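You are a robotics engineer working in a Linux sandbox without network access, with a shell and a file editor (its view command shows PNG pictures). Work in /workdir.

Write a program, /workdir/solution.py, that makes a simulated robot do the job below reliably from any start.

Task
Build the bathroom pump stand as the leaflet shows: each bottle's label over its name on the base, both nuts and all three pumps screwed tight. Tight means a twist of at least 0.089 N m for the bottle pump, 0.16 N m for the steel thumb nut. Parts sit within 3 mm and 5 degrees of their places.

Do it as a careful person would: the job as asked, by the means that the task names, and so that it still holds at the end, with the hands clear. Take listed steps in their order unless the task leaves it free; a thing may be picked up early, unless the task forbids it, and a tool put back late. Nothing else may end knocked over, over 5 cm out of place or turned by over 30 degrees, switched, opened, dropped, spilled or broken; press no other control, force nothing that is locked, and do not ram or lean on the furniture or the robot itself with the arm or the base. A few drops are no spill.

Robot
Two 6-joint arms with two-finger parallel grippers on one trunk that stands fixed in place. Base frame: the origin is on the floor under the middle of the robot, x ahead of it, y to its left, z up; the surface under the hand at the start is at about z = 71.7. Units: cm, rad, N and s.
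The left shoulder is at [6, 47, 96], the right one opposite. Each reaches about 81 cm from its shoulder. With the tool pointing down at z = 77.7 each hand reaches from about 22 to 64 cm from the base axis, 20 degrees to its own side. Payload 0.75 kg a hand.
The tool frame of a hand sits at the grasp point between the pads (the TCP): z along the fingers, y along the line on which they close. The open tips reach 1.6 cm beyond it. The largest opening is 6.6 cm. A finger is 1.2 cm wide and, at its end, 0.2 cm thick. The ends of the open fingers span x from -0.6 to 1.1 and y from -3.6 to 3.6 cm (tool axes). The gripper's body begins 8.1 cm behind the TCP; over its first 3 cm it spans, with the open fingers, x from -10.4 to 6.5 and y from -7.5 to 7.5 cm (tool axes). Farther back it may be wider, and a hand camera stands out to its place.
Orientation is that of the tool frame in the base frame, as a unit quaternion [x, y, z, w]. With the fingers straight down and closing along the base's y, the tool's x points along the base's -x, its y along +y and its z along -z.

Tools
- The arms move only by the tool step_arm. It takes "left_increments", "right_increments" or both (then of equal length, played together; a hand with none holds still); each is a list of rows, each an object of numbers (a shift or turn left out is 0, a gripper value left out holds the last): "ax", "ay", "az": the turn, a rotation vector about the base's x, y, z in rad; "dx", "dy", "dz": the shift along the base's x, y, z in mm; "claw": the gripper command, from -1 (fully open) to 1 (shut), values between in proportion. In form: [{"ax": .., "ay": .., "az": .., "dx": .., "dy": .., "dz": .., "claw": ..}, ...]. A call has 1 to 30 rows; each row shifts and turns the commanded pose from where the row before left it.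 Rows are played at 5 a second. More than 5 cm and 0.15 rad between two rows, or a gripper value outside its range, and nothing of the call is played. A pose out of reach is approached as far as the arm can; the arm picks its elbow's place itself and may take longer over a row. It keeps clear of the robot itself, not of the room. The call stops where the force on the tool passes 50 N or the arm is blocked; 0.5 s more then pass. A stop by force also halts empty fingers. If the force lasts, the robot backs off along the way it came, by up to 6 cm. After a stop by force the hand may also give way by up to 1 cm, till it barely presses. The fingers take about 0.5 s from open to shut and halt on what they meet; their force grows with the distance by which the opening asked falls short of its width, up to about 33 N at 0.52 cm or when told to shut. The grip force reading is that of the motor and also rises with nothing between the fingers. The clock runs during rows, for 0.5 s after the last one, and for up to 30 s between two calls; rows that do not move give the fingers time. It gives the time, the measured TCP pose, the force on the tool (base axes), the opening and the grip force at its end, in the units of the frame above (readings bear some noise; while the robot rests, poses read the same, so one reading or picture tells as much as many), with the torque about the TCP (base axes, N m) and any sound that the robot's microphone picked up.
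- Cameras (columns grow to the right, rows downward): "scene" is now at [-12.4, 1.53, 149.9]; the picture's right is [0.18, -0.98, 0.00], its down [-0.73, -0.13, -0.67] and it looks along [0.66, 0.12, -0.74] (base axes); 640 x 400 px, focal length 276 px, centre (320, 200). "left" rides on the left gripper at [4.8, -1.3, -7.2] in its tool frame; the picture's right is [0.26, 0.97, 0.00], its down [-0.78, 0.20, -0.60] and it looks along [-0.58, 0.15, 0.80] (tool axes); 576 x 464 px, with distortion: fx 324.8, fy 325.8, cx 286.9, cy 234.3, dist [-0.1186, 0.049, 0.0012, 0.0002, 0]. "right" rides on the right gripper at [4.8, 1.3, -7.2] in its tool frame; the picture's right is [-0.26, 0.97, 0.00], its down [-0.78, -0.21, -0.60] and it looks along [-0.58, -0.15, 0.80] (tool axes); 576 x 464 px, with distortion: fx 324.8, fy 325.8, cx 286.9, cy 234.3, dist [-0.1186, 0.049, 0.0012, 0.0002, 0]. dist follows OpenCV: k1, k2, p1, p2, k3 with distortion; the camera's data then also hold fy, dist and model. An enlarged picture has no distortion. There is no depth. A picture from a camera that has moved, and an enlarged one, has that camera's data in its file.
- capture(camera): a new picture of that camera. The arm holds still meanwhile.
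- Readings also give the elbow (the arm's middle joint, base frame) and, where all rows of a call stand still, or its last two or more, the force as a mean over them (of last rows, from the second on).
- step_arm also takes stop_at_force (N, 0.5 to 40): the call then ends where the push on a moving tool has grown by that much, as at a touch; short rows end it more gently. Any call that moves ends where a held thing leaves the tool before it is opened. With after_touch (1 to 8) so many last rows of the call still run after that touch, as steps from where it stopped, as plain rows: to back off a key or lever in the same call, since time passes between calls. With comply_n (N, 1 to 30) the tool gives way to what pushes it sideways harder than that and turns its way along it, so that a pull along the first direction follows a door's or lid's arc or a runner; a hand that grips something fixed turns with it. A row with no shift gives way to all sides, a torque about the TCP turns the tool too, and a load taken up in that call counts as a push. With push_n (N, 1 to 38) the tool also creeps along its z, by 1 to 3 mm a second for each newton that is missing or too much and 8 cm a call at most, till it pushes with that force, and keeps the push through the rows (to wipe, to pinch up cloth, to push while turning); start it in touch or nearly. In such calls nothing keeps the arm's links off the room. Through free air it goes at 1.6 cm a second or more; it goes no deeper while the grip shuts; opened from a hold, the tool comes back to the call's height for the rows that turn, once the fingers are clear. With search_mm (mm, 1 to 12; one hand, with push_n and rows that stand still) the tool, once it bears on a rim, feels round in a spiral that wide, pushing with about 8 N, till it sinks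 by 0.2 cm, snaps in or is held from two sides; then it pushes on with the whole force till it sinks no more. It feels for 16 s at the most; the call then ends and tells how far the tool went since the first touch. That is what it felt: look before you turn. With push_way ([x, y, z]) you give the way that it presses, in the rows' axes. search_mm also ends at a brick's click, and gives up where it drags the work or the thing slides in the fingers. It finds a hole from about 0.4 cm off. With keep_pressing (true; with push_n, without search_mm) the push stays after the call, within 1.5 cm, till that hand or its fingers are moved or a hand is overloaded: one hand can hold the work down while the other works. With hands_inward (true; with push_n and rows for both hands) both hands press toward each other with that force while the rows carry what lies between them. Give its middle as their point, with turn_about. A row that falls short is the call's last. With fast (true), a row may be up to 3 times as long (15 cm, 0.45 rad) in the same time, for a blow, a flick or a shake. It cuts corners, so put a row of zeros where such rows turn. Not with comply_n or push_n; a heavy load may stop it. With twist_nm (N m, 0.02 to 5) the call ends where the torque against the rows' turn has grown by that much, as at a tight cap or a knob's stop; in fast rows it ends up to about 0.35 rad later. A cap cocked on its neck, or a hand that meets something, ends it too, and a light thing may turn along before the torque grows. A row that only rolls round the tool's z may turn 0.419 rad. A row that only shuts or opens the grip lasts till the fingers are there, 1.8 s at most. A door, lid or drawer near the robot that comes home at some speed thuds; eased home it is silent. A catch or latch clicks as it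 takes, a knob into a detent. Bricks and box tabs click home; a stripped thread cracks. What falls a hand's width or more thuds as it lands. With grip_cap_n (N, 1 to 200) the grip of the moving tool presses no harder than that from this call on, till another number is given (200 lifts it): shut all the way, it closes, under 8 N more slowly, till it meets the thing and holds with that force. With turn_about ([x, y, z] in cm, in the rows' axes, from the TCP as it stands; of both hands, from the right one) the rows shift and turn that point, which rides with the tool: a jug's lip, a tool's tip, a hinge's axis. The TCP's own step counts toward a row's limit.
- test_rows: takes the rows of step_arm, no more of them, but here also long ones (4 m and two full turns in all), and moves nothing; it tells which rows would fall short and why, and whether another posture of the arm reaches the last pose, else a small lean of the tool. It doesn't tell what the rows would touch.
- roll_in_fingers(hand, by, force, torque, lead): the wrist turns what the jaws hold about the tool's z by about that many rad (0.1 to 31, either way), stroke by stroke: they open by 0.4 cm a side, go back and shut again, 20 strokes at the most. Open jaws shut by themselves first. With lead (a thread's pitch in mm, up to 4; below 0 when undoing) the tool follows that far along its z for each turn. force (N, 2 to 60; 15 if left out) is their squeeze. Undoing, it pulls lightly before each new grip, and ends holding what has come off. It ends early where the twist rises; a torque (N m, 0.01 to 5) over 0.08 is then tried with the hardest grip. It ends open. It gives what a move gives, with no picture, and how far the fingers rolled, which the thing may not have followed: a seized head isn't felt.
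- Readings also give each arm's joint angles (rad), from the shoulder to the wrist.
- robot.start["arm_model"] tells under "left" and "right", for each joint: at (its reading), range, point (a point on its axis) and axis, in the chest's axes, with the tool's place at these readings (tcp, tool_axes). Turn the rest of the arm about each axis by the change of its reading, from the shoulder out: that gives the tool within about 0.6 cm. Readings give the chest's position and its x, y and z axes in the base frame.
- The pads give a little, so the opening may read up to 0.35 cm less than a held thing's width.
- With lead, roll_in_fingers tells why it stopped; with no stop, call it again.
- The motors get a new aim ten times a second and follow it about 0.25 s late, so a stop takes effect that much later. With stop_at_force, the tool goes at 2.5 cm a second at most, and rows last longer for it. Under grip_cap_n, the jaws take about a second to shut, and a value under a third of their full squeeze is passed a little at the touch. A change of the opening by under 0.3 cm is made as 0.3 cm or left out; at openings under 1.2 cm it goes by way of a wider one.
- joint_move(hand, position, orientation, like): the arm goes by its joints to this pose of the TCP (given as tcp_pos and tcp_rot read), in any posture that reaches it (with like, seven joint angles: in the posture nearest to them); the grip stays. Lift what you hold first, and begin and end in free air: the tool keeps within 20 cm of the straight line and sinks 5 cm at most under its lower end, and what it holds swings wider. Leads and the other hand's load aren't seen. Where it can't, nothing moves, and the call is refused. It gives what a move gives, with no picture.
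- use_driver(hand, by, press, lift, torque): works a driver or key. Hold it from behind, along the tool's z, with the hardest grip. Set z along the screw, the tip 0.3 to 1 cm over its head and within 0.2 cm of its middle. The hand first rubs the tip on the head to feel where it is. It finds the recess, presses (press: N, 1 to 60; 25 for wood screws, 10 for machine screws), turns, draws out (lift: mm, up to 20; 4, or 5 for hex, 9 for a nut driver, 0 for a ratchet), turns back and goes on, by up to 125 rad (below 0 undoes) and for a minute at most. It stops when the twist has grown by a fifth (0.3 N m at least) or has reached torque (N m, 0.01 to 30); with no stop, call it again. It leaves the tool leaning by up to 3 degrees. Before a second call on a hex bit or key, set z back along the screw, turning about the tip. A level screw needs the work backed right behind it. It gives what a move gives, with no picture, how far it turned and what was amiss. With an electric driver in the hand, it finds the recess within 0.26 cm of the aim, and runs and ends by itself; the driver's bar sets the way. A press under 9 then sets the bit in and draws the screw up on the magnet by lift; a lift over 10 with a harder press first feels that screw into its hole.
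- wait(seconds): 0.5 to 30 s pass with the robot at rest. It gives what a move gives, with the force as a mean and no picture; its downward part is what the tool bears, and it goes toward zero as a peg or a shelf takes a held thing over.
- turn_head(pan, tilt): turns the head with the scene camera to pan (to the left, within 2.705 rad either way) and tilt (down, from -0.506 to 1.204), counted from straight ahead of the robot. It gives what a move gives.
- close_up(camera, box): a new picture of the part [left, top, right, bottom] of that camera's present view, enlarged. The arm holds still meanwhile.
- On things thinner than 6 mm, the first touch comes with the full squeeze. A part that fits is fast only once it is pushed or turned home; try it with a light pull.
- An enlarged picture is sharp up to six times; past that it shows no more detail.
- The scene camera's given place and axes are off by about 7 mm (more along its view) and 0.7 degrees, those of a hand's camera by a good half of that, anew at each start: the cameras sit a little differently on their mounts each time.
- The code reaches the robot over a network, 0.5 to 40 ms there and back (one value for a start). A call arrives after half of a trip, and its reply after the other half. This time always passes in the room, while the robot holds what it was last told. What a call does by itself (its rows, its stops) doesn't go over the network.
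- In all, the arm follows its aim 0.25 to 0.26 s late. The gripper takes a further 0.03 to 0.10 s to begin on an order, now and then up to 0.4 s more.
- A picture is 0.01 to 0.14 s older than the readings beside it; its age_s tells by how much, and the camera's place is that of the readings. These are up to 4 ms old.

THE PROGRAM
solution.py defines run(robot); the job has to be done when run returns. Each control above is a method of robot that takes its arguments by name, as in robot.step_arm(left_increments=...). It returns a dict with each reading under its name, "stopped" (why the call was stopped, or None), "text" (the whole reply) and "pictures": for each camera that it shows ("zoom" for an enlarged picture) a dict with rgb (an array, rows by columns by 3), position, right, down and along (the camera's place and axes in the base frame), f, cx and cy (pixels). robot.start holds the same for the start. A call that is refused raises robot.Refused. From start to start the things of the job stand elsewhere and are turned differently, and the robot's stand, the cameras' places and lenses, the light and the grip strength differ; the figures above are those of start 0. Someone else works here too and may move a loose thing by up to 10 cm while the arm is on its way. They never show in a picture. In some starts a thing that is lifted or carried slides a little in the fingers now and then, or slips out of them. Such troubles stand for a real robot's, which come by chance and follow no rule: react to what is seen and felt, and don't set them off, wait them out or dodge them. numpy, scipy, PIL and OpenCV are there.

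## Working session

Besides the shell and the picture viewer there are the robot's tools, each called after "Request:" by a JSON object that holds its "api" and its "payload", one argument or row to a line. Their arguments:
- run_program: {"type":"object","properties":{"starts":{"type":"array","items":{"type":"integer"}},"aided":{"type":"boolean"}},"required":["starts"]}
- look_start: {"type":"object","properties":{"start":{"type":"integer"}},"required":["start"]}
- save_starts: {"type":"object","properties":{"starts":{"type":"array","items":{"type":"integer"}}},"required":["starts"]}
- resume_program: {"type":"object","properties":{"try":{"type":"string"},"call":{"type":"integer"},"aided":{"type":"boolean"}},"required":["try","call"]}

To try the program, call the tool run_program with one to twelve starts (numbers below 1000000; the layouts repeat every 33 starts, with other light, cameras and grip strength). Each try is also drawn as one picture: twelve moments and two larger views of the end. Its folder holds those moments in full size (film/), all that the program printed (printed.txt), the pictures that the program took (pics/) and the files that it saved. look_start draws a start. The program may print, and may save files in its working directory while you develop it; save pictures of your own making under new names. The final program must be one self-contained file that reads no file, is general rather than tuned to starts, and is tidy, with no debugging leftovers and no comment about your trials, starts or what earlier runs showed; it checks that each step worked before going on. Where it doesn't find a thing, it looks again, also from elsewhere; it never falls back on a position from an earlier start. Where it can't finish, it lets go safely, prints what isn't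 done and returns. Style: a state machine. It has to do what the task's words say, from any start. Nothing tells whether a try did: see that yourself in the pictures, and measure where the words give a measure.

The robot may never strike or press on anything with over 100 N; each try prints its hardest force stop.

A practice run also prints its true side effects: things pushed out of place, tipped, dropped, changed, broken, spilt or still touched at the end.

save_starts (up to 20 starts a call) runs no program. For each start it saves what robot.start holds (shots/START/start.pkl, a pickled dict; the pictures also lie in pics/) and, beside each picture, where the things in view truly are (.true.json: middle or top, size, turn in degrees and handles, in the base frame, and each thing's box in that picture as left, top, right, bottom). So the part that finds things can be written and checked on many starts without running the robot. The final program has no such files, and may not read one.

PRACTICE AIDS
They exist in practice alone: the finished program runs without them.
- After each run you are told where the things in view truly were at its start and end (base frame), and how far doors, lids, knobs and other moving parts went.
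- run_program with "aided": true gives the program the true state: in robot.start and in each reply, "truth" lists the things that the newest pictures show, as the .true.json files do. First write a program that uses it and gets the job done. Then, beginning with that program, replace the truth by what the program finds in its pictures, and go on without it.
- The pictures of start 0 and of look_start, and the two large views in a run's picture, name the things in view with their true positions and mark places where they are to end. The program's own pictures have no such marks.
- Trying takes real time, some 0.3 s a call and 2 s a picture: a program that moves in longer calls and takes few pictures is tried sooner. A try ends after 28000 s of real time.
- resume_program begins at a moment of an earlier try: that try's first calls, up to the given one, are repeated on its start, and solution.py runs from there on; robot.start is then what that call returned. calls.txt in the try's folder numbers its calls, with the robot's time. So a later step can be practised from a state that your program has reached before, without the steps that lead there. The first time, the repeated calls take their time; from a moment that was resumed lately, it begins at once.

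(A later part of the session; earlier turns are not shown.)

```bash
cd /workdir && cat src/g_plan.py
```

```text
# ---------------------------------------------------------------------------------------------
# Planning grasps and ways
# ---------------------------------------------------------------------------------------------

FREE, TIGHT = 2.0, 0.15
PARK = np.array([-0.9, -0.6, 2.05, 0.0, 1.7, 0.0])
TIP_CORNERS = np.c_[box_corners((-0.15, -0.65, 1.0), (0.87, 0.65, 1.6)), np.ones(8)]
PALM_CORNERS = np.c_[PALM.corners, np.ones(32)]
# The play that the joints need for aiming a part at the stand.
STAND_PLAY = np.array([0.05, 0.07, 0.15, 0.05, 0.05, 0.08, 0.03])
# How far a thing is lifted straight up to come free of the stand.
DRAW = {"bottle": 3.0, "plate": 3.2, "nut": 1.6, "pump": 11.3, "holder": 0.8}

# A grasp: the tool's pose in the thing's frame, the width between the pads, and if it suits the stand.
Grasp = collections.namedtuple("Grasp", "tool width cost mounts", defaults=(0.0, True))
Load = collections.namedtuple("Load", "thing grasp body origin")
# A visit takes or leaves a thing at a pose. Its two ways are shifts that lead out to free air.
Visit = collections.namedtuple("Visit", "arm grasp where slot opening empty_way loaded_way cost")


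def pinches(point, width, depth, closings, leans, cost=0.0, pad=PAD_X, cant=0.0):
    """Grasps round a point, closing across the thing's z and leaning about the line of closing."""
    return [Grasp(pose(point) @ turn_z(2 * PI * k / closings) @ turn_x(cant) @ turn_y(PI + lean)
                  @ shift(-pad, 0, -depth), width, cost + 0.8 * abs(lean) + 12 * abs(cant))
            for k in range(closings) for lean in sorted({s * rad(a) for a in leans for s in (-1, 1)})]


@functools.lru_cache(None)
def grasps_of(name):
    """The grasps of a kind of thing in which the fingers touch it with their pads alone."""
    if name == "bottle":
        found = (pinches((0, 0, 10.2), 2 * BOTTLE_HALF, 0.7, 4, (0, 20, 45, 65, 90))
                 + pinches((0, 0, 12.6), 2 * NECK_RADIUS, 1.0, 24, (0, 20, 40, 55), 0.6))
        found += [grasp._replace(mounts=False) for z, cost in ((6, 1), (2.5, 2))
                  for grasp in pinches((0, 0, z), 2 * BOTTLE_HALF, 0.7, 4, (45, 65, 90, 115, 135), cost)]
    elif name == "plate":
        found = [grasp for x in (0, -3.1, 3.1, -6, 6, -9, 9, -11.5, 11.5) for cant in (0, -0.13, 0.13, -0.26, 0.26)
                 for grasp in pinches((x, 0, 0.25), 4.8, 1.1 - 1.4 * abs(cant), 2, (0, 15, 30, 42),
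                                      0.4 * abs(x) + max(abs(x) - 6, 0), cant=cant)]
        found += [grasp for x in (0, -3.1, 3.1) for grasp in pinches((x, 0, 0.4), 4.8, 1.37, 2, (0,), 4 + abs(x))]
        found += [grasp._replace(mounts=False) for x in (-10, 10)
                  for grasp in pinches((x, 0, 0.25), 5.55, 1.05, 4, (0, 15, 25), 8) if abs(grasp.tool[0, 1]) > 0.5]
    elif name == "holder":
        found = [grasp for x in (0, -2, 2, -4, 4) for cant in (0, -0.15, 0.15)
                 for grasp in pinches((x, 0, 10.3), 5.0, 0.7 - 2.5 * abs(cant), 2, (0, 15, 30, 45),
                                      0.6 * abs(x), cant=cant)]
        found += [grasp for x in (-10.65, 10.65) for grasp in pinches((x, 0, 5), 5.0, 0.7, 2, (60, 90, 120), 2)
                  if grasp.tool[0, 2] * x < 0]
    elif name == "base":
        found = [grasp for x in (0, -1, 1, -2, 2)
                 for grasp in pinches((x, 0, 1.7), 5.4, 0.9, 2, (0, 5, 10, 20), 0.3 * abs(x))]
        found += [grasp for x in (-POST_X, POST_X) for grasp in pinches((x, 0, 10.8), 1.18, 1.0, 24, (0, 20, 35))]
    elif name == "nut":
        found = (pinches((0, 0, 0.9), 2 * NUT_RADIUS, 1.0, 24, (0,), pad=0)
                 + pinches((0, 0, 0.95), 2 * NUT_RADIUS, 1.1, 24, (20, 40, 55), 0.3)
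                 + pinches((0, 0, 0.95), 2 * NUT_RADIUS, 1.25, 24, (47,), 4))
        found += [grasp._replace(mounts=False) for grasp in pinches((0, 0, 0.6), 2 * NUT_RADIUS, 1.2, 12, (140, 180))]
    else:
        found = pinches((0, 0, 0.8), 2 * COLLAR_RADIUS, 1.0, 24, (105, 120, 140), -1)
        for z, width, cost in ((-1.25, 1.12, 1), (-4.5, 0.44, 3), (-8, 0.44, 4)):
            found += pinches((0, 0, z), width, 1.0, 24, (40, 65, 90, 115, 140), cost)
        found += [Grasp(turn @ shift(1.15, 0, 0.8) @ turn_y(-PI / 2) @ turn_z(s * PI / 2) @ shift(-PAD_X, 0, -1.2),
                        COLLAR_TOP, 3.5) for turn in turned(EYE, 2 * PI, PI / 12) for s in (-1, 1)]
        found = [grasp._replace(mounts=False) for grasp in found]
        found += pinches((0, 0, 0.8), 2 * COLLAR_RADIUS, 1.0, 24, (30, 45, 60, 75, 90), -0.4)
    body = KINDS[name].shape.solid
    return [g for g in found if fingers_solid(round(g.width + 0.5, 1)).at(g.tool).gap(body, 0.3) > 0.12]


class Planner:
    def __init__(self, arms, world):
        self.arms, self.world, self.mishaps = arms, world, []

    def room(self, arm, q, opening, obstacles, limit=FREE, load=None, floor=None):
        """The least room round the hand, the forearm and the load, up to a limit."""
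        parts = list(zip(arm.parts(q, opening), (0, 0.6, 0.8)))
        if load:
            parts.append((load.body.at(arm.forward(q) @ inv(load.grasp.tool)), 0))
        for part, margin in parts:
            height = part.low[2] - margin - (self.world.table if floor is None else floor)
            limit = min(limit, height if height < TIGHT else max(1, height - 1))
            for obstacle in obstacles:
                limit = min(limit, part.gap(obstacle, max(limit, 0) + margin + 0.01) - margin)
        return limit

    def _walk(self, arm, tool, offsets, opening, obstacles, floor, least, carried):
        """Yields for one shift of the hand after another its room, and if all is free there, till it is barred."""
        joints = arm.inverse(np.array([pose(offset) @ tool for offset in offsets]))
        for offset, q, usable in zip(offsets, joints, arm.passable(joints) & (arm.slack(joints).min(1) > least - 0.12)):
            room = free = self.room(arm, q, opening, obstacles, floor=floor) if usable else -np.inf
            if room < least:
                return
            if carried:
                solid = carried[0].at(pose(offset))
                gaps = np.array([solid.gap(obstacle, FREE) for obstacle in obstacles])
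                if (gaps < carried[1]).any():
                    return
                free = min(room, gaps.min(), solid.low[2] - floor - 1)
            yield room, free >= FREE

    def way_out(self, arm, tool, opening, obstacles, floor, least=TIGHT, lift=0.0, carried=None):
        """The shifts that lead the hand up by lift and on to free air, with their cost; or None.

        carried is the solid in the hand, with the gap that it has to keep from each obstacle.
        """
        setting = opening, obstacles, floor, least
        rise = spaced((0, 0, 0), UP * lift, 0.4 if lift < 1 else 1.2)
        rooms = [room for room, _ in self._walk(arm, tool, rise, *setting, carried if lift < 1 else None)]
        if len(rooms) < len(rise):
            return None
        back, home = -tool[:3, 2], unit((arm.shoulder - tool[:3, 3]) * (1, 1, 0))
        directions = [(0, UP), (0.3, back)] if carried else [(0, back), (0.3, UP)]
        directions.append((0.5, unit(UP + 0.5 * home)))
        if carried or least < 0:
            level = [turn_z(angle)[:3, :3] @ home for angle in rad([0, 30, -30, 60, -60, 90, -90, 135, -135, 180])]
            directions += [(0.8, way) for way in level] + [(1.0, unit(way + 0.7 * UP)) for way in level]
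        best = None
        for extra, direction in directions:
            offsets = rise[-1] + np.outer((0.5, 1, 1.6, 2.3, *np.arange(3, 24, 1.3)), direction)
            tightest = min(rooms)
            for offset, (room, free) in zip(offsets, self._walk(arm, tool, offsets, *setting, carried)):
                tightest = min(tightest, room)
                cost = extra + 3 * max(0, 1 - tightest) ** 2 + 0.02 * norm(offset)
                if best and cost > best[1] - 0.1:
                    break
                if free:
                    best = ([rise[-1], offset] if lift else [offset]), cost
                    break
        return best

    def visit(self, arm, thing, grasp, where, slot=None, bold=False):
        """How the arm gets to and from the thing at this pose, or None. Bold, it may nudge small parts."""
        tool, solid = where @ grasp.tool, self.world.body(thing).at(where)
        small = [t for t in self.world.nuts + self.world.pumps if bold and t.slot is None]
        others, floor = self.world.solids(thing, *small), min(self.world.table, solid.low[2])
        q, least = arm.inverse(tool), 0 if bold else TIGHT
        openings = [min(FULL_OPENING, grasp.width + play) for play in (2.2, 1.4, 0.8)]
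        rooms = [self.room(arm, q, opening, others + [solid], floor=floor) for opening in openings]
        opening = openings[int(np.argmax(rooms))]
        empty = max(rooms) >= least and self.way_out(arm, tool, opening, others + [solid], floor, least)
        if not empty:
            return None
        if thing is self.world.base:
            return Visit(arm, grasp, where, slot, opening, empty[0], [], empty[1])
        if self.world.on_stand(where):
            lifts, gaps = [DRAW[thing.kind.name]], 0.6
        else:
            lifts, gaps = [0.8, 0], np.array([solid.gap(other, 0.5) for other in others]) - (0.3 if bold else 0.06)
        for extra, lift in enumerate(lifts):
            loaded = self.way_out(arm, tool, grasp.width, others, floor, least, lift, (solid, gaps))
            if loaded:
                return Visit(arm, grasp, where, slot, opening, empty[0], loaded[0], empty[1] + loaded[1] + extra)
        return None

    def strains(self, poses, grasps, lift, bold=False):
        """For each pose, and each grasp by each arm, the strain of being there and a little above."""
        tools, widths, costs, mounts = (np.array(column) for column in zip(*grasps))
        result = np.full((len(poses), len(self.arms), len(grasps)), np.inf)
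        for row, where in zip(result, poses):
            placed = where @ tools
            tips = (placed[:, 2] @ TIP_CORNERS.T).min(1) - np.abs(placed[:, 2, 1]) * widths / 2
            fits = np.minimum(tips, (placed[:, 2] @ PALM_CORNERS.T).min(1) - 0.6) > self.world.table - 0.1
            play = STAND_PLAY if self.world.on_stand(where) else -0.015 if bold else 0.03
            if self.world.on_stand(where):
                fits &= mounts
            both = np.array([placed[fits], shift(z=lift) @ placed[fits]])
            for cells, arm in zip(row, self.arms):
                cells[fits] = arm.strain(arm.inverse(both), play).max(0) + costs[fits] + self._distrust(arm, both[0])
        return result.reshape(len(poses), -1)

    def _distrust(self, arm, tools):
        """A cost for tool poses like those in which this arm has had more than one mishap."""
        apart = [norm((tools - visit.where @ visit.grasp.tool) * (1, 1, 1, 0.1), axis=(1, 2))
                 for visit in self.mishaps if visit.arm is arm]
        return 1.5 * np.maximum(np.exp(-np.square(apart)).sum(0) - 1, 0)

    def can_take(self, thing):
        grasps = grasps_of(thing.kind.name)
        strains = self.strains([thing.pose], grasps, 0.8)[0]
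        hands = list(itertools.product(self.arms, grasps))
        easiest = [hands[k] for k in strains.argsort() if strains[k] < 20]
        return any(self.visit(arm, thing, grasp, thing.pose) for arm, grasp in easiest)

    def blockers(self, thing):
        """The loose things that have to go before this one can be taken, the nearest first."""
        movable = self.world.loose + [self.world.holder]
        gaps = {t: thing.solid.gap(t.solid, 18) for t in movable if t.solid and t is not thing}
        result = sorted((t for t in gaps if gaps[t] < 18), key=lambda t: (t is not self.world.holder, -gaps[t]))
        for spared in [None] + result:
            with self.world.supposing(gone=[t for t in result if t is not spared]):
                free = self.can_take(thing)
            if free:
                result = [t for t in result if t is not spared]
            elif spared is None:
                return []
        return sorted(result, key=gaps.get)

    def route(self, thing, bearer=None, aside=None, bold=False):
        """The first two visits of the easiest way to bring a thing to its slot, or None.

        It may be put down and taken anew twice on its way. bearer is the arm that already holds
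        it. With aside it first has to go to a place on the table that this function accepts.
        """
        grasps = grasps_of(thing.kind.name) + ([bearer.load.grasp] if bearer else [])
        stops = functools.partial(Stops, self, thing, grasps, bold)
        slots, extra = self.world.slots(thing)
        origin = stops([thing.pose], [0], 0.8)
        goal = stops([self.world.base.pose @ slot for slot in slots], extra, DRAW[thing.kind.name] + 1, slots)
        if bearer:
            origin.begin_in(bearer)
        visits = None if aside else cheapest_visits([origin, goal])
        if visits or not (bearer or bold or self.can_take(thing)):
            return visits
        spots, extra = self.world.spots(thing, bearer.load.origin if bearer else thing.pose,
                                        bold and thing is self.world.holder)
        if not spots:
            return None
        table = stops(spots, extra, 3.0)
        if not aside:
            return cheapest_visits([origin, table, goal]) or cheapest_visits([origin, table, table, goal])
        for _ in range(40):
            visits = cheapest_visits([origin, table, goal]) or cheapest_visits([origin, table])
            if not visits or aside(visits[1].where):
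                return visits
            table.shun(visits[1].where)
        return None

    def awkwardness(self, where):
        """How badly a stand at this pose suits the arms: up to 0 all is well, from 1 on it should be moved.

        The plate needs room beside the robot's deck, and each thread an arm that reaches it from above.
        A stand that points at an arm and ends just out of its reach leaves no table for handing parts over.
        """
        wrists = put(where, [(x, 0, 16 + HAND_LENGTH) for x in (-POST_X, *self.world.pockets, POST_X)])
        reaches = np.array([norm(wrists - arm.shoulder, axis=1) for arm in self.arms])
        near = self.world.deck.high[0] + 2.3 - put(where, PLATE.solid.corners)[:, 0].min()
        far = (reaches.min(0).max() - 57.5) / 2.2
        in_the_way = max(min(3.2 - abs(reach.max() - 75.3), np.ptp(reach) - 20) for reach in reaches)
        return max(near, far, in_the_way)

    def slide(self):
        """The two visits that shift the empty base over free table to where it suits the arms better, or None.

        Held by its middle pocket it can go any way; held by a post it can only be drawn lengthwise.
        """
        base, others, steps = self.world.base, self.world.solids(self.world.base), range(-8, 9)
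        gaps, present = [base.solid.gap(other, 2.5) - 0.1 for other in others], self.awkwardness(base.pose)

        def berth(move):
            return base.pose @ shift(*move[:2]) @ turn_z(move[2] / POST_X)

        def is_free(move):
            solids = [BASE.solid.at(berth(share * move)) for share in (1, 0.75, 0.5, 0.25)]
            return all(solid.gap(other, 2.5) > gap for solid in solids for other, gap in zip(others, gaps))

        for by_post in (False, True):
            moves = np.array(list(itertools.product(steps, *([[0], [0]] if by_post else [steps, range(-6, 7, 2)]))))
            costs = norm(moves, axis=1) + [10 * (max(-0.5, self.awkwardness(berth(move))) - present) for move in moves]
            best = list(itertools.islice((k for k in costs.argsort() if costs[k] < -2 and is_free(moves[k])), 40))
            if best:
                grasps = [grasp for grasp in grasps_of("base") if (grasp.width < 2) == by_post]
                stops = functools.partial(Stops, self, base, grasps, False, lift=3.0)
                visits = cheapest_visits([stops([base.pose], [0]), stops(list(map(berth, moves[best])), costs[best])])
                if visits:
                    return visits
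        return None

    def escape(self, arm):
        """The shifts that lead from where the hand is to free air without getting tighter, or None."""
        tool, load = arm.tool, arm.load
        others = self.world.solids(load and load.thing)
        least = min(-0.1, self.room(arm, arm.q, arm.opening, others) - 0.2)
        lift, carried = 0, None
        if load:
            where = tool @ inv(load.grasp.tool)
            solid = load.body.at(where)
            carried = solid, np.array([solid.gap(other, 0.5) for other in others]) - 0.2
            if self.world.on_stand(where):
                seat = self.world.base.pose @ self.world.slots(load.thing)[0][0]
                lift = max(1, seat[2, 3] + DRAW[load.thing.kind.name] - where[2, 3])
        found = self.way_out(arm, tool, arm.opening, others, self.world.table, least, lift, carried)
        return found and found[0]

    def travel(self, arm, goal, margin=4.0):
        """Joint angles, from the arm's own to the goal, between which it can glide, or None."""
        obstacles, opening = self.world.solids(arm.load and arm.load.thing), arm.opening
        ends = [arm.q, goal]
        places = [arm.forward(q)[:3, 3] for q in ends]
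        rooms = [self.room(arm, q, opening, obstacles, margin, arm.load) - 0.4 for q in ends]

        def roomy(q):
            place = arm.forward(q)[:3, 3]
            need = min(margin, *(room + 0.12 * norm(place - end) for room, end in zip(rooms, places)))
            return self.room(arm, q, opening, obstacles, need, arm.load) >= need

        vias = [arm.solve(shift(z=z) @ arm.forward(q)) for q in ends for z in (4, 10)]
        for q, share in itertools.product(ends + [np.mean(ends, 0)], (0.2, 0.5, 1)):
            vias.append(q + share * (np.array([0, -0.45, 1.7, 0, 0, 0]) - q) * (0, 1, 1, 0, 0, 0))
        vias += [np.r_[q[0], -0.45, 1.7, 0, 1.5, q[5] / 2] for q in ends]
        scatter = np.random.default_rng(0).normal(scale=np.outer(np.linspace(0.05, 0.3, 90), (1, 1, 1, 2, 2, 2)))
        nodes, least = list(ends), np.minimum(arm.slack(arm.q), 0) - 0.05

        @functools.lru_cache(None)
        def open_between(a, b):
            path = arm.sweep(nodes[a], nodes[b], 2.0, 0.12)[:-1]
            return all((arm.slack(q) > least).all() and roomy(q) for k in (0, 2, 1, 3) for q in path[k::4])

        for batch in (vias, np.vstack([q + scatter for q in ends])):
            nodes += [q for q in batch if q is not None and (arm.slack(q) > 0).all() and roomy(q)]
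            scaled = np.array(nodes) * (1.5, 1.5, 1, 0.6, 0.6, 0.5)
            path = shortest_open_path(0.3 + norm(scaled[:, None] - scaled, axis=2), open_between)
            if path:
                return [nodes[k] for k in path]
        return None

    def stroke(self, thing, thread, turns, rise):
        """The best grip from above for one of these clockwise turns of a mounted thing, or None.

        Gives a visit, and the least and the most turn that the hand can make from it.
        """
        angles, options, opening = np.arange(-59, 60) * 0.1, [], thread.width + 1.4
        swings = np.array([nudged(thing.pose, np.r_[0, 0, 0, -angle * UP]) for angle in angles])
        for arm, closing, lean in itertools.product(self.arms, thread.closings, rad([0, -7, 7, -14, 14, -22, 22])):
            tool = shift(z=thread.height - 1) @ turn_z(closing) @ turn_y(PI + lean) @ shift(-PAD_X, 0, -1)
            joints = arm.inverse(swings @ tool)
            strain = np.maximum(arm.strain(joints), arm.strain(arm.inverse(shift(z=rise) @ swings @ tool)))
            if np.isfinite(strain[59]):
                barred = ~np.isfinite(strain) | ~(np.abs(joints - joints[59])[:, 5] < np.abs(angles) + 0.5)
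                span = [way * 0.1 * (np.argmax(np.r_[barred[59::way], True]) - 1) for way in (-1, 1)]
                for turn, angle in zip(turns, np.clip(turns, *span)):
                    cost = (25 * abs(lean) + abs(turn - angle) + 0.1 * abs(turn) + strain[59 + int(5 * angle)]
                            + 0.5 * norm(arm.q[:3] - joints[59, :3]))
                    if abs(angle) >= min(0.45, abs(turn)):
                        options.append((cost, arm, Grasp(tool, thread.width), angle, span))
        for _, arm, grasp, angle, span in sorted(options, key=lambda option: option[0])[:12]:
            ways = [self.way_out(arm, swings[k] @ grasp.tool, opening, obstacles, self.world.table)
                    for k, obstacles in ((59, self.world.solids()), (59 + int(10 * angle), self.world.solids(thing)))]
            if all(ways):
                return Visit(arm, grasp, thing.pose, thing.slot, opening, ways[0][0], [rise * UP], 0), span
        return None

    def viewpoint(self, arm, points, distance, others, wish, margin=3.0):
        """Joint angles from which the hand's camera sees these points well, or None.

        wish gives a cost for each direction toward the camera and each posture.
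        """
        middle = points.mean(0)
        sights = np.array([pose(middle) @ turn_z(azimuth) @ turn_y(PI + tilt) @ shift(z=-distance * farther)
                           for farther in (1, 1.3, 1.7) for tilt in rad([14, 30, 46, 60, 70])
                           for azimuth in np.arange(12) * PI / 6 + 6 * tilt])
        eyes = sights[:, :3, 3]
        rolls = np.array([roll @ turn_x(-0.31) @ inv(arm.camera_mount) for roll in turned(EYE, 2 * PI, PI / 8)])
        joints = arm.inverse(sights[:, None] @ rolls)
        moves = np.abs(joints - arm.q) @ (0.3, 0.3, 0.3, 0.15, 0.15, 0.12)
        costs = (0.5 * arm.strain(joints) + np.nan_to_num(moves + wish(unit(eyes - middle)[:, None], joints))
                 + 2.5 * (norm(eyes - middle, axis=1, keepdims=True) / distance - 1))
        obstacles, tested = self.world.solids(), set()
        for _ in range(600):
            row, column = np.unravel_index(costs.argmin(), costs.shape)
            if costs[row, column] > 30:
                break
            if row not in tested:
                tested.add(row)
                hidden = np.any([solid.hides(points, eyes[row]) for solid in others], 0).mean()
                costs[row] += 6 * hidden if hidden < 0.85 else np.inf
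            elif self.room(arm, joints[row, column], arm.opening, obstacles, margin) < margin:
                costs[row, column] = np.inf
            else:
                return joints[row, column]
        return None


class Stops:
    """Poses at which a thing may be taken or left, with a cost for each pose (row) and each hand (column).

    A hand is an arm with a grasp. The costs begin as guesses and are put right as visits are tried.
    """

    def __init__(self, planner, thing, grasps, bold, poses, extra, lift, slots=None):
        self.planner, self.thing, self.bold, self.poses, self.slots = planner, thing, bold, np.array(poses), slots
        self.hands, self.visits = list(itertools.product(planner.arms, grasps)), {}
        self.sides = np.array([arm.sign for arm, _ in self.hands])
        self.costs = planner.strains(poses, grasps, lift, bold) + np.c_[extra]

    def begin_in(self, bearer):
        self.costs[0] = [0 if arm is bearer and grasp is bearer.load.grasp else np.inf for arm, grasp in self.hands]
        self.visits[0, self.costs.argmin()] = None

    def try_visit(self, row, column):
        """Plans one visit. If it is hard, that arm's other visits to the same spot of table get dearer."""
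        arm, grasp = self.hands[column]
        visit = self.planner.visit(arm, self.thing, grasp, self.poses[row], self.slots and self.slots[row], self.bold)
        self.visits[row, column] = visit
        self.costs[row, column] += 0.7 * visit.cost - 0.5 if visit else np.inf
        near = norm(self.poses[:, :2, 3] - self.poses[row, :2, 3], axis=1) < 3
        if not (self.slots or near.all()):
            self.costs[np.ix_(near, self.sides == arm.sign)] += 0.04 * min(visit.cost, 2) if visit else 0.08

    def shun(self, where):
        """Bars this pose, and makes those like it dearer."""
        apart = norm((self.poses - where) * (8, 8, 8, 1), axis=(1, 2))
        self.costs += np.c_[np.where(apart > 0, 1.5 * np.exp(-apart / 10), np.inf)]


def cheapest_visits(stages):
    """The first two visits of the cheapest chain that leads through one of each of these stops, or None."""
    links = [np.flatnonzero(np.isfinite(before.costs).any(0) & np.isfinite(after.costs).any(0))
             for before, after in zip(stages, stages[1:])]
    patience = 5000 if stages[0].bold else 1500
    for _ in range(patience if all(map(len, links)) else 0):
        chain = cheapest_chain(stages, links)
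        untried = [(stops, row, column) for stops, row, column in chain if (row, column) not in stops.visits]
        if not untried:
            return [stops.visits[row, column] for stops, row, column in chain[:2]] or None
        stops, row, column = min(untried, key=lambda entry: len(entry[0].poses))
        stops.try_visit(row, column)
    return None


def cheapest_chain(stages, links):
    """Picks a row at each of the stops, and from the columns of each link one that leads to the next.

    Gives (stops, row, column) for both ends of each link, or nothing if every chain is barred.
    """
    totals, choices = np.zeros(len(stages[0].poses)), []
    for before, after, columns in zip(stages, stages[1:], links):
        leaving = totals[:, None] + before.costs[:, columns]
        arriving = leaving.min(0) + after.costs[:, columns]
        totals = arriving.min(1)
        choices.append((before, after, columns, leaving, arriving))
    row, chain = totals.argmin(), []
    if not np.isfinite(totals[row]):
        return []
    for before, after, columns, leaving, arriving in reversed(choices):
        k = arriving[row].argmin()
        source = leaving[:, k].argmin()
        chain = [(before, source, columns[k]), (after, row, columns[k])] + chain
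        row = source
    return chain


def shortest_open_path(lengths, is_open):
    """The shortest chain of open links from node 0 to node 1, or None."""
    for _ in range(900):
        totals, before = dijkstra(lengths, indices=0, return_predecessors=True)
        if np.isinf(totals[1]):
            break
        path = [1]
        while path[0]:
            path.insert(0, before[path[0]])
        shut = next((link for link in sorted(zip(path, path[1:]), key=min) if not is_open(*link)), None)
        if not shut:
            return path
        lengths[shut] = np.inf
    return None
```

```bash
cd /workdir && cat src/i_job.py
```

```text
# ---------------------------------------------------------------------------------------------
# The job, as a state machine
# ---------------------------------------------------------------------------------------------

State = enum.Enum("State", "START CALIBRATE REVIEW CHOOSE EXPLORE EXAMINE SHOVE GRASP CARRY SEAT SET_DOWN "
                           "RELEASE GRIP LIFT TURN RECOVER PUT_BACK INSPECT GIVE_UP FINISH END")

# A narrow place on a part's way into the stand: the z of the part's end that has to enter it, and
# the heights over the slot at which the part is aimed, to which it is led, and below which it is in.
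Gate = collections.namedtuple("Gate", "end above into within")
GATES = {"bottle": [Gate(0, 2.3, 0.5, 1.05), Gate(0, 1.0, -0.3, 0.45)],
         "plate": [Gate(0, 2.75, 1.5, 2.0), Gate(0, 2.0, 0.8, 1.3), Gate(0, 1.0, -0.3, 0.45)],
         "nut": [Gate(0, 1.2, -0.1, 0.5)],
         "pump": [Gate(TUBE_END, 10.9, 9.3, 9.85), Gate(TUBE_END, 9.2, 7.6, 8.2), Gate(-2.2, 3.3, 1.7, 2.3),
                  Gate(0, 1.2, -0.3, 0.45)]}
LEEWAYS = {"bottle": np.array([0.02, 0.02, 0.2, 0.03, 0.03, 0.012]),
           "plate": np.array([0.02, 0.02, 0.2, 0.02, 0.02, 0.004]),
           "nut": np.array([0.02, 0.02, 0.15, 0.03, 0.03, 0.04]),
           "pump": np.array([0.03, 0.03, 0.2, 0.015, 0.015, 0.02]),
           "holder": np.array([0.1, 0.1, 0.15, 0.012, 0.012, 0.03])}

# A thread: the z of its seat, its pitch, the turn that it takes at least, the twist that counts as
# tight and the one that is aimed at, and how far the hand bears down so that the stand doesn't turn
# along; the height, width, force and directions of the grip.
Thread = collections.namedtuple("Thread", "seat pitch run tight aim bearing height width force closings")
THREADS = {"nut": Thread(NUT_SEAT, 0.1, 34.0, 0.16, 0.26, 0.9, 2.05, 2 * NUT_RADIUS, 200, np.arange(24) * PI / 12),
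           "pump": Thread(PUMP_SEAT, 0.4, 10.5, 0.089, 0.18, 0.5, 2.35, 2 * COLLAR_RADIUS, 21, (-PI / 2, PI / 2))}
# A pump is tight after two full turns and this much more.
SPOUT_LEAD = 0.03
# How often a pump may be set on anew; a lift in which it catches counts threefold.
LIFTS = 7


def anywhere(_):
    return True


def first(results):
    return next(filter(None, results), None)


class Job:
    """Each state is a method that does one step, checks it, and gives the next state."""

    def __init__(self, robot):
        self.rig = Rig(robot)
        self.world = World(self.rig.arms[0].shoulder[2])
        self.planner = Planner(self.rig.arms, self.world)
        self.driver = Driver(self.rig, self.planner)
        self.eyes = Eyes(self.rig, self.world, self.driver)
        self.thing = self.pick = self.place = self.aside = self.stand_at_grip = None
        self.span, self.offset = (0, 0), EYE
        self.tries = collections.Counter()
        self.calibrated = self.given_up = False

    def run(self, state=State.START):
        while state is not State.END:
            self.tries[state] += 1
            try:
                state = getattr(self, state.name.lower())()
            except (Mishap, self.rig.robot.Refused) as trouble:
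                print(f"{state.name.lower()}: {trouble}")
                if state in (State.GRASP, State.CARRY, State.SEAT, State.SET_DOWN) and self.place:
                    self.planner.mishaps.append(self.pick if state is State.GRASP else self.place)
                state = State.RECOVER

    def start(self):
        """Takes the arms out of the scene camera's sight."""
        for arm in self.rig.arms:
            self.driver.park(arm)
        self.eyes.turn_head(0.95 if self.tries[State.START] % 2 else 1.05)
        return State.CALIBRATE if self.tries[State.START] < 5 else State.GIVE_UP

    def calibrate(self):
        world = self.world
        self.eyes.first_survey()
        for _ in range(4):
            if world.base.pose is None:
                self.eyes.explore(world.base)
        self.calibrated = world.base.pose is not None and self.eyes.calibrate()
        return State.REVIEW if self.calibrated else State.START

    def review(self):
        self.eyes.review()
        return State.CHOOSE

    def choose(self):
        """Picks what to do next, keeping to the leaflet's order."""
        world = self.world
        step = next(([t for t in step if not t.done] for step in world.steps if not all(t.done for t in step)), [])
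        if self.given_up or not step:
            step = [world.holder] if world.holder_away else []
        if not step:
            return State.FINISH if self.given_up else State.INSPECT
        lost = [t for t in [world.base] + step + [world.holder] + world.parts if t.pose is None]
        curious = lost and self.tries[State.EXPLORE] < (20 if world.holder in lost else 8)
        if world.base in lost or curious and lost[0] not in world.nuts + world.pumps:
            return self._seek(lost[0])
        if self.tries[State.CHOOSE] > 250:
            return State.GIVE_UP
        self.thing = next((t for t in step if t.slot is not None), None)
        if self.thing:
            return State.GRIP
        strangers = [t for t in world.loose + [world.holder] if t.solid and not t.examined]
        if strangers and not self.given_up:
            hands = [arm.tool[:3, 3] for arm in self.rig.arms]
            self.thing = min(strangers, key=lambda t: norm(hands - t.pose[:3, 3], axis=1).min())
            return State.EXAMINE
        if curious:
            return self._seek(lost[self.tries[State.EXPLORE] % len(lost)])
        if step[0] in world.bottles:
            state = self._sort_bottles(step) or self._place_base() or self._make_room()
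            if state:
                return state
        known = sorted((t for t in step if t.solid), key=lambda t: norm(t.pose[:3, 3] - world.base.pose[:3, 3]))
        for bold in (False, True):
            state = first(self._fetch(thing, bold=bold) for thing in known) or self._clear_for(known, bold)
            if state:
                return state
        if len(known) < len(step):
            return self._seek(lost[0])
        self.tries[State.CHOOSE, known[0]] += 1
        if self.tries[State.CHOOSE, known[0]] > 2:
            return State.GIVE_UP
        for arm in self.rig.arms:
            self.driver.park(arm)
        self.eyes.refute(known[0])
        return State.REVIEW

    def _seek(self, thing):
        self.thing = thing
        return State.EXPLORE if self.tries[State.EXPLORE] < 45 else State.GIVE_UP

    def _sort_bottles(self, bottles):
        """Tells the loose bottles apart by their colours, once all are found."""
        for bottle in bottles:
            if bottle.pose is None:
                return self._seek(bottle)
        for bottle, found in zip(bottles, sorted((dict(vars(b)) for b in bottles), key=lambda b: b["warmth"])):
            vars(bottle).update(found, name=bottle.name)
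        return None

    def _place_base(self):
        """Plans to move the empty base if it stands awkwardly."""
        world = self.world
        if world.mounted or self.tries[State.SHOVE] > 2 or self.planner.awkwardness(world.base.pose) < 1:
            return None
        visits = self.planner.slide()
        if visits:
            self.pick, self.place = visits
        return visits and State.SHOVE

    def _make_room(self):
        """Takes away the small parts that the growing stand would put out of reach."""
        world = self.world
        for thing in world.nuts + world.pumps:
            near = thing.solid and thing.solid.gap(world.base.solid, 14) < 14
            if near and not self._stays_in_reach(thing, thing.pose):
                state = self._fetch(thing, functools.partial(self._stays_in_reach, thing)) or self._clear_for([thing])
                if state:
                    return state
        return None

    def _stays_in_reach(self, thing, where):
        others = [t for t in self.world.loose + [self.world.holder] if t is not thing]
        with self.world.supposing([(thing, where)], others, finished=thing in self.world.nuts + self.world.pumps):
            return self.planner.can_take(thing)

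    def _fetch(self, thing, aside=None, bold=False):
        """Plans to bring a thing to its slot, or to a place that aside accepts; gives the state to go on with."""
        if thing.moves > 7:
            return None
        if not thing.front_known:
            aside = aside or (lambda where: where[2, 2] > 0.9)
        route = self.planner.route(thing, aside=aside, bold=bold)
        if route:
            self.thing, self.aside, (self.pick, self.place) = thing, aside, route
        return route and State.GRASP

    def _clear_for(self, things, bold=False, depth=2):
        """Plans to move something that keeps the hands from one of these things."""
        def frees(thing, blocker, others, where):
            with self.world.supposing([(blocker, where)], others):
                free = self.planner.can_take(thing)
            return free and self._stays_in_reach(blocker, where)

        stuck = []
        for thing in things:
            blockers = self.planner.blockers(thing)
            for blocker in blockers:
                others = [t for t in blockers if t is not blocker]
                state = self._fetch(blocker, functools.partial(frees, thing, blocker, others), bold)
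                if state:
                    return state
            stuck += [t for t in blockers if t not in stuck + things]
        return self._clear_for(stuck, bold, depth - 1) if stuck and depth else None

    def explore(self):
        """Seeks a lost thing: by turns with the arms out of the scene camera's sight, and with a hand."""
        if self.tries[State.EXPLORE] % 9 == 0:
            self.eyes.refuted.clear()
            return State.RECOVER
        self.eyes.explore(self.thing)
        return State.CHOOSE

    def examine(self):
        thing, world = self.thing, self.world
        self.eyes.examine(thing)
        if thing.pose is None:
            raise Mishap(f"the {thing.kind.name} isn't where it was thought")
        slot = world.slot_at(thing, thing.pose) if thing in world.parts else None
        if slot is not None:
            world.mount(thing, slot)
        return State.CHOOSE

    def shove(self):
        """Slides the empty base, which is too heavy to lift, to a better place; it is then sought anew."""
        world, (arm, grasp, _, _, opening, way, *_) = self.world, self.pick
        self.driver.get_clear(arm)
        arm.set_opening(opening)
        self.driver.travel(arm, arm.solve(pose(way[-1]) @ world.base.pose @ grasp.tool))
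        self.eyes.see_stand(arm, world.base.pose @ pose(grasp.tool[:3, 3]))
        self.driver.reach(arm, world.base.pose @ grasp.tool, way)
        for other in [t for t in world.loose + [world.holder] if t.solid and t.solid.gap(world.base.solid, 7) < 7]:
            other.examined = False
        arm.set_opening(0, grip_cap_n=200)
        if abs(arm.opening - grasp.width) > 0.4:
            raise Mishap("the fingers didn't close on the base")
        held, aim, leeway = inv(arm.tool) @ world.base.pose, shift(z=0.6) @ self.place.where, LEEWAYS["holder"]
        lag = difference(aim, arm.press(held, aim, leeway)) * (1, 1, 0, 0, 0, 1)
        world.move(world.base, levelled(arm.press(held, nudged(aim, lag / max(1, norm(lag) / 2)), leeway)))
        arm.relax()
        arm.set_opening(self.place.opening)
        self.driver.pass_through(arm, arm.tool, self.place.empty_way)
        self.driver.park(arm)
        world.base.lose()
        return State.REVIEW

    def grasp(self):
        thing, (arm, grasp, _, _, opening, empty_way, loaded_way, _) = self.thing, self.pick
        self.driver.get_clear(arm)
        arm.set_opening(opening)
        self.driver.travel(arm, arm.solve(pose(empty_way[-1]) @ thing.pose @ grasp.tool))
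        view = self.eyes.hand(arm, thing.solid.points)
        if not self.eyes.adjust(thing, [view], (0.25, 0.25, 0.06, 0.015, 0.015, 0.03)):
            self.tries[State.GRASP, thing] += 1
            if self.tries[State.GRASP, thing] % 3:
                thing.doubt()
                raise Mishap(f"the {thing.name} isn't where it was")
        if thing is self.world.holder and self.world.holder_home is None:
            self.world.holder_home = thing.pose
        thing.moves += 1
        for other in [t for t in self.world.loose if t.solid.gap(thing.solid, 1.5) < 1.5]:
            other.examined = False
        self.driver.reach(arm, thing.pose @ grasp.tool, empty_way)
        self._take_hold()
        self.driver.pass_through(arm, arm.tool, loaded_way)
        return State.CARRY

    def _take_hold(self):
        thing, arm, grasp = self.thing, self.pick.arm, self.pick.grasp
        held = grasp._replace(tool=inv(thing.pose) @ arm.tool)
        arm.set_opening(0, grip_cap_n=200)
        if not -0.45 < arm.opening - grasp.width < 0.25 or arm.opening < 0.08:
            arm.set_opening(self.pick.opening)
            raise Mishap(f"the fingers didn't close on the {thing.name}")
        arm.load = Load(thing, held, self.world.body(thing), thing.pose)

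    def _replan(self, arm):
        """Looks at the load, and plans its place anew if it sits otherwise than planned; tells if it did."""
        self.eyes.see_load(arm)
        if self.place and norm(difference(arm.load.grasp.tool, self.place.grasp.tool) * (1, 1, 1, 5, 5, 5)) < 0.6:
            return False
        route = (self.planner.route(self.thing, arm, self.aside, bold=True)
                 or self.planner.route(self.thing, arm, anywhere, bold=True))
        if not route:
            raise Mishap(f"there is no place for the {self.thing.name}")
        self.place = route[1]
        return True

    def carry(self):
        arm = self.pick.arm
        self._replan(arm)
        where, way = self.place.where, self.place.loaded_way
        for grasp in (arm.load.grasp, self.place.grasp):
            q = arm.solve(pose(way[-1]) @ where @ grasp.tool)
            if q is not None:
                break
        self.driver.travel(arm, q)
        if self._replan(arm):
            return State.CARRY
        return State.SET_DOWN if self.place.slot is None or self.thing is self.world.holder else State.SEAT

    def set_down(self):
        arm, where, leeway = self.place.arm, self.place.where, LEEWAYS["holder"]
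        held = inv(arm.load.grasp.tool)
        self.driver.pass_through(arm, where @ inv(held), self.place.loaded_way[:1])
        arm.steer(held, shift(z=0.5) @ where, leeway, 0.4, 3)
        if arm.press(held, shift(z=-0.1) @ where, leeway)[2, 3] > where[2, 3] + 0.6:
            raise Mishap(f"the {self.thing.name} doesn't reach the table")
        return State.RELEASE

    def seat(self):
        """Leads the part through one narrow place after another; where it hangs, lifts it and aims anew."""
        arm, gates, misses, aimed = self.place.arm, GATES[self.thing.kind.name], 0, False
        self.offset = EYE
        self.eyes.see_stand(arm, self.place.where)
        if not self._is_in_bottle(arm):
            self.driver.pass_through(arm, self._slot() @ arm.load.grasp.tool, self.place.loaded_way[:1])
        while self._height() > gates[-1].within:
            gate = next(gate for gate in gates if self._height() > gate.within)
            if not aimed:
                self._aim(gate)
            aimed = (self._lower(gate.end, gate.into) < gate.within
                     or misses % 3 == 2 and self._feel_in() < gate.within)
            if aimed and self._is_beside(gate):
                self.driver.pass_through(arm, arm.tool, [UP * (gate.above - self._height())])
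                aimed = False
            if not aimed:
                misses += 1
                self._lower(gate.end, gate.above + 0.6)
                arm.take_stock()
                if misses > (3 if self._is_in_bottle(arm) else 11):
                    raise Mishap(f"the {self.thing.name} doesn't go in")
                self.offset = pose(put(turn_z(2.4 * misses), (0.12 * (misses > 2), 0, 0)))
        if self._height() > 0.2 and self.thing not in self.world.pumps:
            self._lower(0, gates[-1].into)
        return State.RELEASE

    def _slot(self):
        return self.world.base.pose @ self.offset @ self.place.slot

    def _height(self):
        """How high the part in the hand is over its slot."""
        arm = self.place.arm
        return (arm.tool @ inv(arm.load.grasp.tool))[2, 3] - self._slot()[2, 3]

    def _is_beside(self, gate):
        """Tells whether the part's end has slid down outside this narrow place."""
        arm, end = self.place.arm, (0, 0, gate.end)
        return norm((put(arm.tool @ inv(arm.load.grasp.tool), end) - put(self._slot(), end))[:2]) > 0.85

    def _aim(self, gate):
        arm, aim = self.place.arm, shift(z=gate.end + gate.above)
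        self.eyes.see_load(arm)
        self.eyes.see_stand(arm, self._slot() @ aim)
        held = inv(arm.load.grasp.tool) @ shift(z=gate.end)
        arm.steer(held, self._slot() @ aim, LEEWAYS[self.thing.kind.name], 0.08, 5)

    def _lower(self, end, height):
        arm, leeway = self.place.arm, LEEWAYS[self.thing.kind.name]
        arm.press(inv(arm.load.grasp.tool) @ shift(z=end), self._slot() @ shift(z=end + height), leeway)
        return self._height()

    def _feel_in(self):
        """Lets the hand feel round for the opening under a light push."""
        arm = self.place.arm
        self.rig.call("step_arm", **{arm.side + "_increments": [{"dx": 0.0}] * 2}, push_n=5, search_mm=3,
                      push_way=[0, 0, -1])
        arm.forget_command(-UP)
        return self._height()

    def release(self):
        """Lets go, draws back, and sees whether the thing stays where it was put."""
        thing, world, arm = self.thing, self.world, self.place.arm
        mounts = self.place.slot is not None and thing is not world.holder
        world.move(thing, world.base.pose @ self.place.slot if mounts else self.place.where)
        if mounts and thing in world.pumps:
            thing.set_pose(pose(thing.pose[:3, 3], levelled(arm.tool @ inv(arm.load.grasp.tool))[:3, :3]))
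        for other in [thing] + (world.riders() if thing is world.holder else []):
            other.doubt()
        arm.load, thing.twisted = None, 0.0
        arm.relax()
        arm.set_opening(self.place.opening)
        self.driver.pass_through(arm, arm.tool, self.place.empty_way)
        if not (mounts and self._still_mounted(arm)):
            return State.EXAMINE
        return State.REVIEW if thing.done else State.GRIP

    def _still_mounted(self, arm):
        """Looks at the part on the stand and notes how it sits; tells whether it is in its place."""
        seen = self.eyes.see_mounted(arm, self.thing)
        slot = None if seen is None else self.world.slot_at(self.thing, seen)
        if slot is None:
            self.thing.doubt()
            return False
        self.world.mount(self.thing, slot)
        self.thing.set_pose(pose(seen[:3, 3], self.thing.pose[:3, :3]))
        return True

    def _turns_to_front(self):
        """The turns that would aim the spout of a pump that has to be set on anew; else nothing."""
        thing = self.thing
        turn = wrap(heading(thing.slot[:3, 0]) - SPOUT_LEAD)
        free = self.tries[State.LIFT, thing] < LIFTS and not thing.twisted
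        amiss = free and abs(turn) > 0.04 + 0.006 * self.tries[thing]
        if thing in self.world.pumps and (amiss or is_perched(thing.slot)):
            return [turn, turn - 2 * PI * np.sign(turn)]
        return []

    def grip(self):
        """Brings the open fingers down round a nut or a pump's collar."""
        thing, turns = self.thing, self._turns_to_front()
        found = self.planner.stroke(thing, THREADS[thing.kind.name], turns or [2 * PI], 1.6 if turns else 0)
        self.tries[thing] += 1
        if not found or self.tries[thing] > 40:
            self.tries[State.LIFT, thing] = LIFTS
            return State.GRIP if turns and self.tries[thing] < 40 else State.GIVE_UP
        self.place, self.span = found
        arm, grasp, way = self.place.arm, self.place.grasp, self.place.empty_way
        self.driver.get_clear(arm)
        if abs(arm.opening - self.place.opening) > 0.3:
            arm.set_opening(self.place.opening)
        self.driver.travel(arm, arm.solve(pose(way[-1]) @ thing.pose @ grasp.tool))
        if not self._still_mounted(arm):
            raise Mishap(f"the {thing.name} isn't on its thread")
        if norm(difference(self.place.slot, thing.slot)[3:]) > 0.2 or bool(turns) != bool(self._turns_to_front()):
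            return State.GRIP
        if not turns and (arm.idle_torque is None or not thing.twisted):
            arm.feel_idling()
        self.place = self.place._replace(where=pose(thing.pose[:3, 3], self.place.where[:3, :3]))
        self.stand_at_grip = self.eyes.stand_seen
        self.driver.reach(arm, self.place.where @ grasp.tool, way)
        return State.LIFT if turns else State.TURN

    def lift(self):
        """Lifts a pump's collar off its neck and turns it so that the spout will end at the front."""
        thing, world, arm, turns = self.thing, self.world, self.place.arm, np.array(self._turns_to_front())
        angles, seen = np.clip(turns, *self.span), inv(world.base.pose) @ thing.pose
        angle = angles[(np.abs(turns - angles) + 0.1 * np.abs(turns)).argmin()]
        neck = np.array([min(world.pockets, key=lambda pocket: abs(pocket - thing.slot[0, 3])), 0.0])
        neck += -0.1 * unit(thing.slot[:2, 2]) if is_perched(thing.slot) else 0.6 * (seen[:2, 3] - neck)
        slot = shift(*neck, PUMP_SEAT + PUMP_TRAVEL) @ turn_z(heading(thing.slot[:3, 0]))
        self.tries[State.LIFT, thing] += 3
        self.pick = self.place = self.place._replace(slot=slot)
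        self._take_hold()
        thing.doubt()
        self.offset, held, eased = EYE, inv(arm.load.grasp.tool), 0.0
        while self._lower(0, 1.7) < 0.9 and eased < 0.3:
            arm.twist(held, -0.12)
            eased += 0.12
            self.place = self.place._replace(slot=slot @ turn_z(eased))
        self.eyes.see_stand(arm, self._slot())
        if self._height() < 0.9 or not eased and norm(difference(self.eyes.stand_seen, self.stand_at_grip)) > 0.4:
            self._lower(0, 0)
            return State.RELEASE
        self.tries[State.LIFT, thing] -= 2
        arm.take_stock()
        arm.twist(held, angle + eased)
        self.place = self.place._replace(slot=slot @ turn_z(-angle), where=self._slot() @ turn_z(-angle))
        return State.SEAT

    def turn(self):
        """One stroke: grips, turns clockwise as far as the wrist goes or till it is tight, and lets go."""
        thing, thread, arm = self.thing, THREADS[self.thing.kind.name], self.place.arm
        held, leeway, forth = inv(self.place.grasp.tool), LEEWAYS["nut"], self.span[1]
        arm.set_opening(0, grip_cap_n=200 if thing.twisted > 1.6 * thread.run else thread.force)
        if abs(arm.opening - thread.width) > 0.35:
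            thing.doubt()
            raise Mishap(f"the fingers didn't close on the {thing.name}")
        depth = (0.2 if thing.twisted < thread.run / 2 else 0.05) + thread.pitch * forth / (2 * PI)
        arm.press(held, shift(z=-depth) @ arm.tool @ held, leeway)
        angle, stopped = self._screw(held, forth)
        sunk = min(thing.slot[2, 3] - thread.seat, thread.pitch * angle / (2 * PI))
        self.world.mount(thing, shift(z=-sunk) @ thing.slot @ turn_z(-angle))
        arm.relax()
        arm.set_opening(self.place.opening)
        goes_on = thing in self.world.nuts and not stopped and thing.twisted < 1.4 * thread.run
        if goes_on and self.eyes.stand_stays(self.stand_at_grip):
            arm.twist(held, -angle)
            arm.take_stock()
            self.place = self.place._replace(where=shift(z=-sunk) @ self.place.where)
            arm.steer(held @ shift(z=1), self.place.where @ shift(z=1), leeway, 0.1, 3)
            return State.TURN
        self.driver.withdraw(arm)
        if not self._still_mounted(arm):
            raise Mishap(f"the {thing.name} has left its thread")
        thing.tight = thing.tight and thing.slot[2, 3] - thread.seat < (0.45 if thing.twisted > thread.run else 0.3)
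        if thing.twisted > 3 * thread.run and not thing.tight:
            return State.GIVE_UP
        return State.REVIEW if thing.tight else State.GRIP

    def _screw(self, held, room):
        """Turns in ever smaller steps as the seat comes near; gives the turn, and whether the part has stopped."""
        thing, thread, arm = self.thing, THREADS[self.thing.kind.name], self.place.arm
        twists, angle, bearing = [0.0] * 6, 0.0, False
        while room - angle > 0.05:
            if thing.twisted > thread.run + 1 and not bearing:
                arm.bear_down(thread.bearing)
                bearing = True
            step = min(room - angle, 0.07 if twists[-1] > 0.08 else np.clip(thread.run - thing.twisted, 0.2, 1.2))
            twists.append(arm.twist(held, step) - arm.idle_torque)
            angle, thing.twisted = angle + step, thing.twisted + step
            reached = min(twists[-2:]) > thread.aim or twists[-1] > thread.aim + 0.06
            if reached or min(twists[-6:]) > 0.1 or arm.opening < thread.width - 0.35:
                self.tries[State.TURN, thing] += 1
                margin = 0.05 / self.tries[State.TURN, thing]
                thing.tight = reached or np.mean(sorted(twists)[-3:]) > thread.tight + margin
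                return angle, True
        return angle, False

    def recover(self):
        """After a mishap: tries again with what is held, or puts it down; takes empty hands out of the way."""
        for arm in self.rig.arms:
            if arm.holds and self._is_in_bottle(arm):
                return State.RELEASE
            if arm.holds:
                self.tries[self.thing, self.thing.moves] += 1
                tries = self.tries[self.thing, self.thing.moves]
                if tries < 3:
                    self.driver.get_clear(arm)
                    self.world.move(self.thing, arm.tool @ inv(arm.load.grasp.tool))
                    self.eyes.review()
                    self.place, self.aside = None, self.aside or (anywhere if tries > 1 else None)
                    if self.world.base.solid and (tries == 1 or self.thing is not self.world.plate):
                        return State.CARRY
                if tries < 6:
                    return State.PUT_BACK
            if arm.load:
                arm.load = None
                self.thing.lose()
            if arm.opening < FULL_OPENING - 0.3 and self.rig.reply[arm.side + "_grip_force"] > 5:
                arm.set_opening(arm.opening + 1.2)
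        if self.tries[State.RECOVER] > 60:
            return State.FINISH
        for arm in self.rig.arms:
            self.driver.park(arm)
        return State.REVIEW if self.calibrated else State.START

    def _is_in_bottle(self, arm):
        aimed = self.thing in self.world.pumps and self.place and self.place.slot is not None and self.world.base.solid
        return aimed and self.world.on_stand(arm.tool @ inv(arm.load.grasp.tool)) and self._height() < 2.3

    def put_back(self):
        """Takes the hand back to where it gripped, and as far down as its load allows."""
        arm, way = self.pick.arm, self.pick.loaded_way
        where = self.pick.where @ self.pick.grasp.tool @ inv(arm.load.grasp.tool)
        sag = arm.load.body.at(self.pick.where).low[2] - arm.load.body.at(where).low[2]
        self.place = self.pick._replace(where=shift(z=max(sag, 0)) @ where, slot=None)
        tool = self.place.where @ arm.load.grasp.tool
        self.driver.travel(arm, arm.solve(pose(way[-1]) @ tool))
        self.driver.pass_through(arm, tool, [way[0], 0.1 * UP])
        return State.RELEASE

    def inspect(self):
        """With the hands clear, sees whether every part is still in its place."""
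        for arm in self.rig.arms:
            self.driver.park(arm)
        self.eyes.review()
        for thing in self.eyes.misplaced() if self.world.base.solid else []:
            self.tries[State.INSPECT, thing] += 1
            if self.tries[State.INSPECT, thing] < 2:
                thing.doubt()
        finished = all(t.done for t in self.world.parts) and not self.world.holder_away
        return State.FINISH if finished else State.CHOOSE

    def give_up(self):
        if self.given_up or not self.calibrated:
            return State.FINISH
        self.given_up = True
        return State.CHOOSE

    def finish(self):
        for arm in self.rig.arms:
            with contextlib.suppress(Mishap, self.rig.robot.Refused):
                self.driver.park(arm)
        undone = [f"the {t.name} isn't {'in place' if t.slot is None else 'tight'}"
                  for t in self.world.parts if not t.done]
        if self.world.holder_away:
            undone.append("the holder isn't back in its place")
        print("Not done: " + "; ".join(undone) if undone else "The pump stand is built.")
        return State.END


def run(robot):
    Job(robot).run()
```

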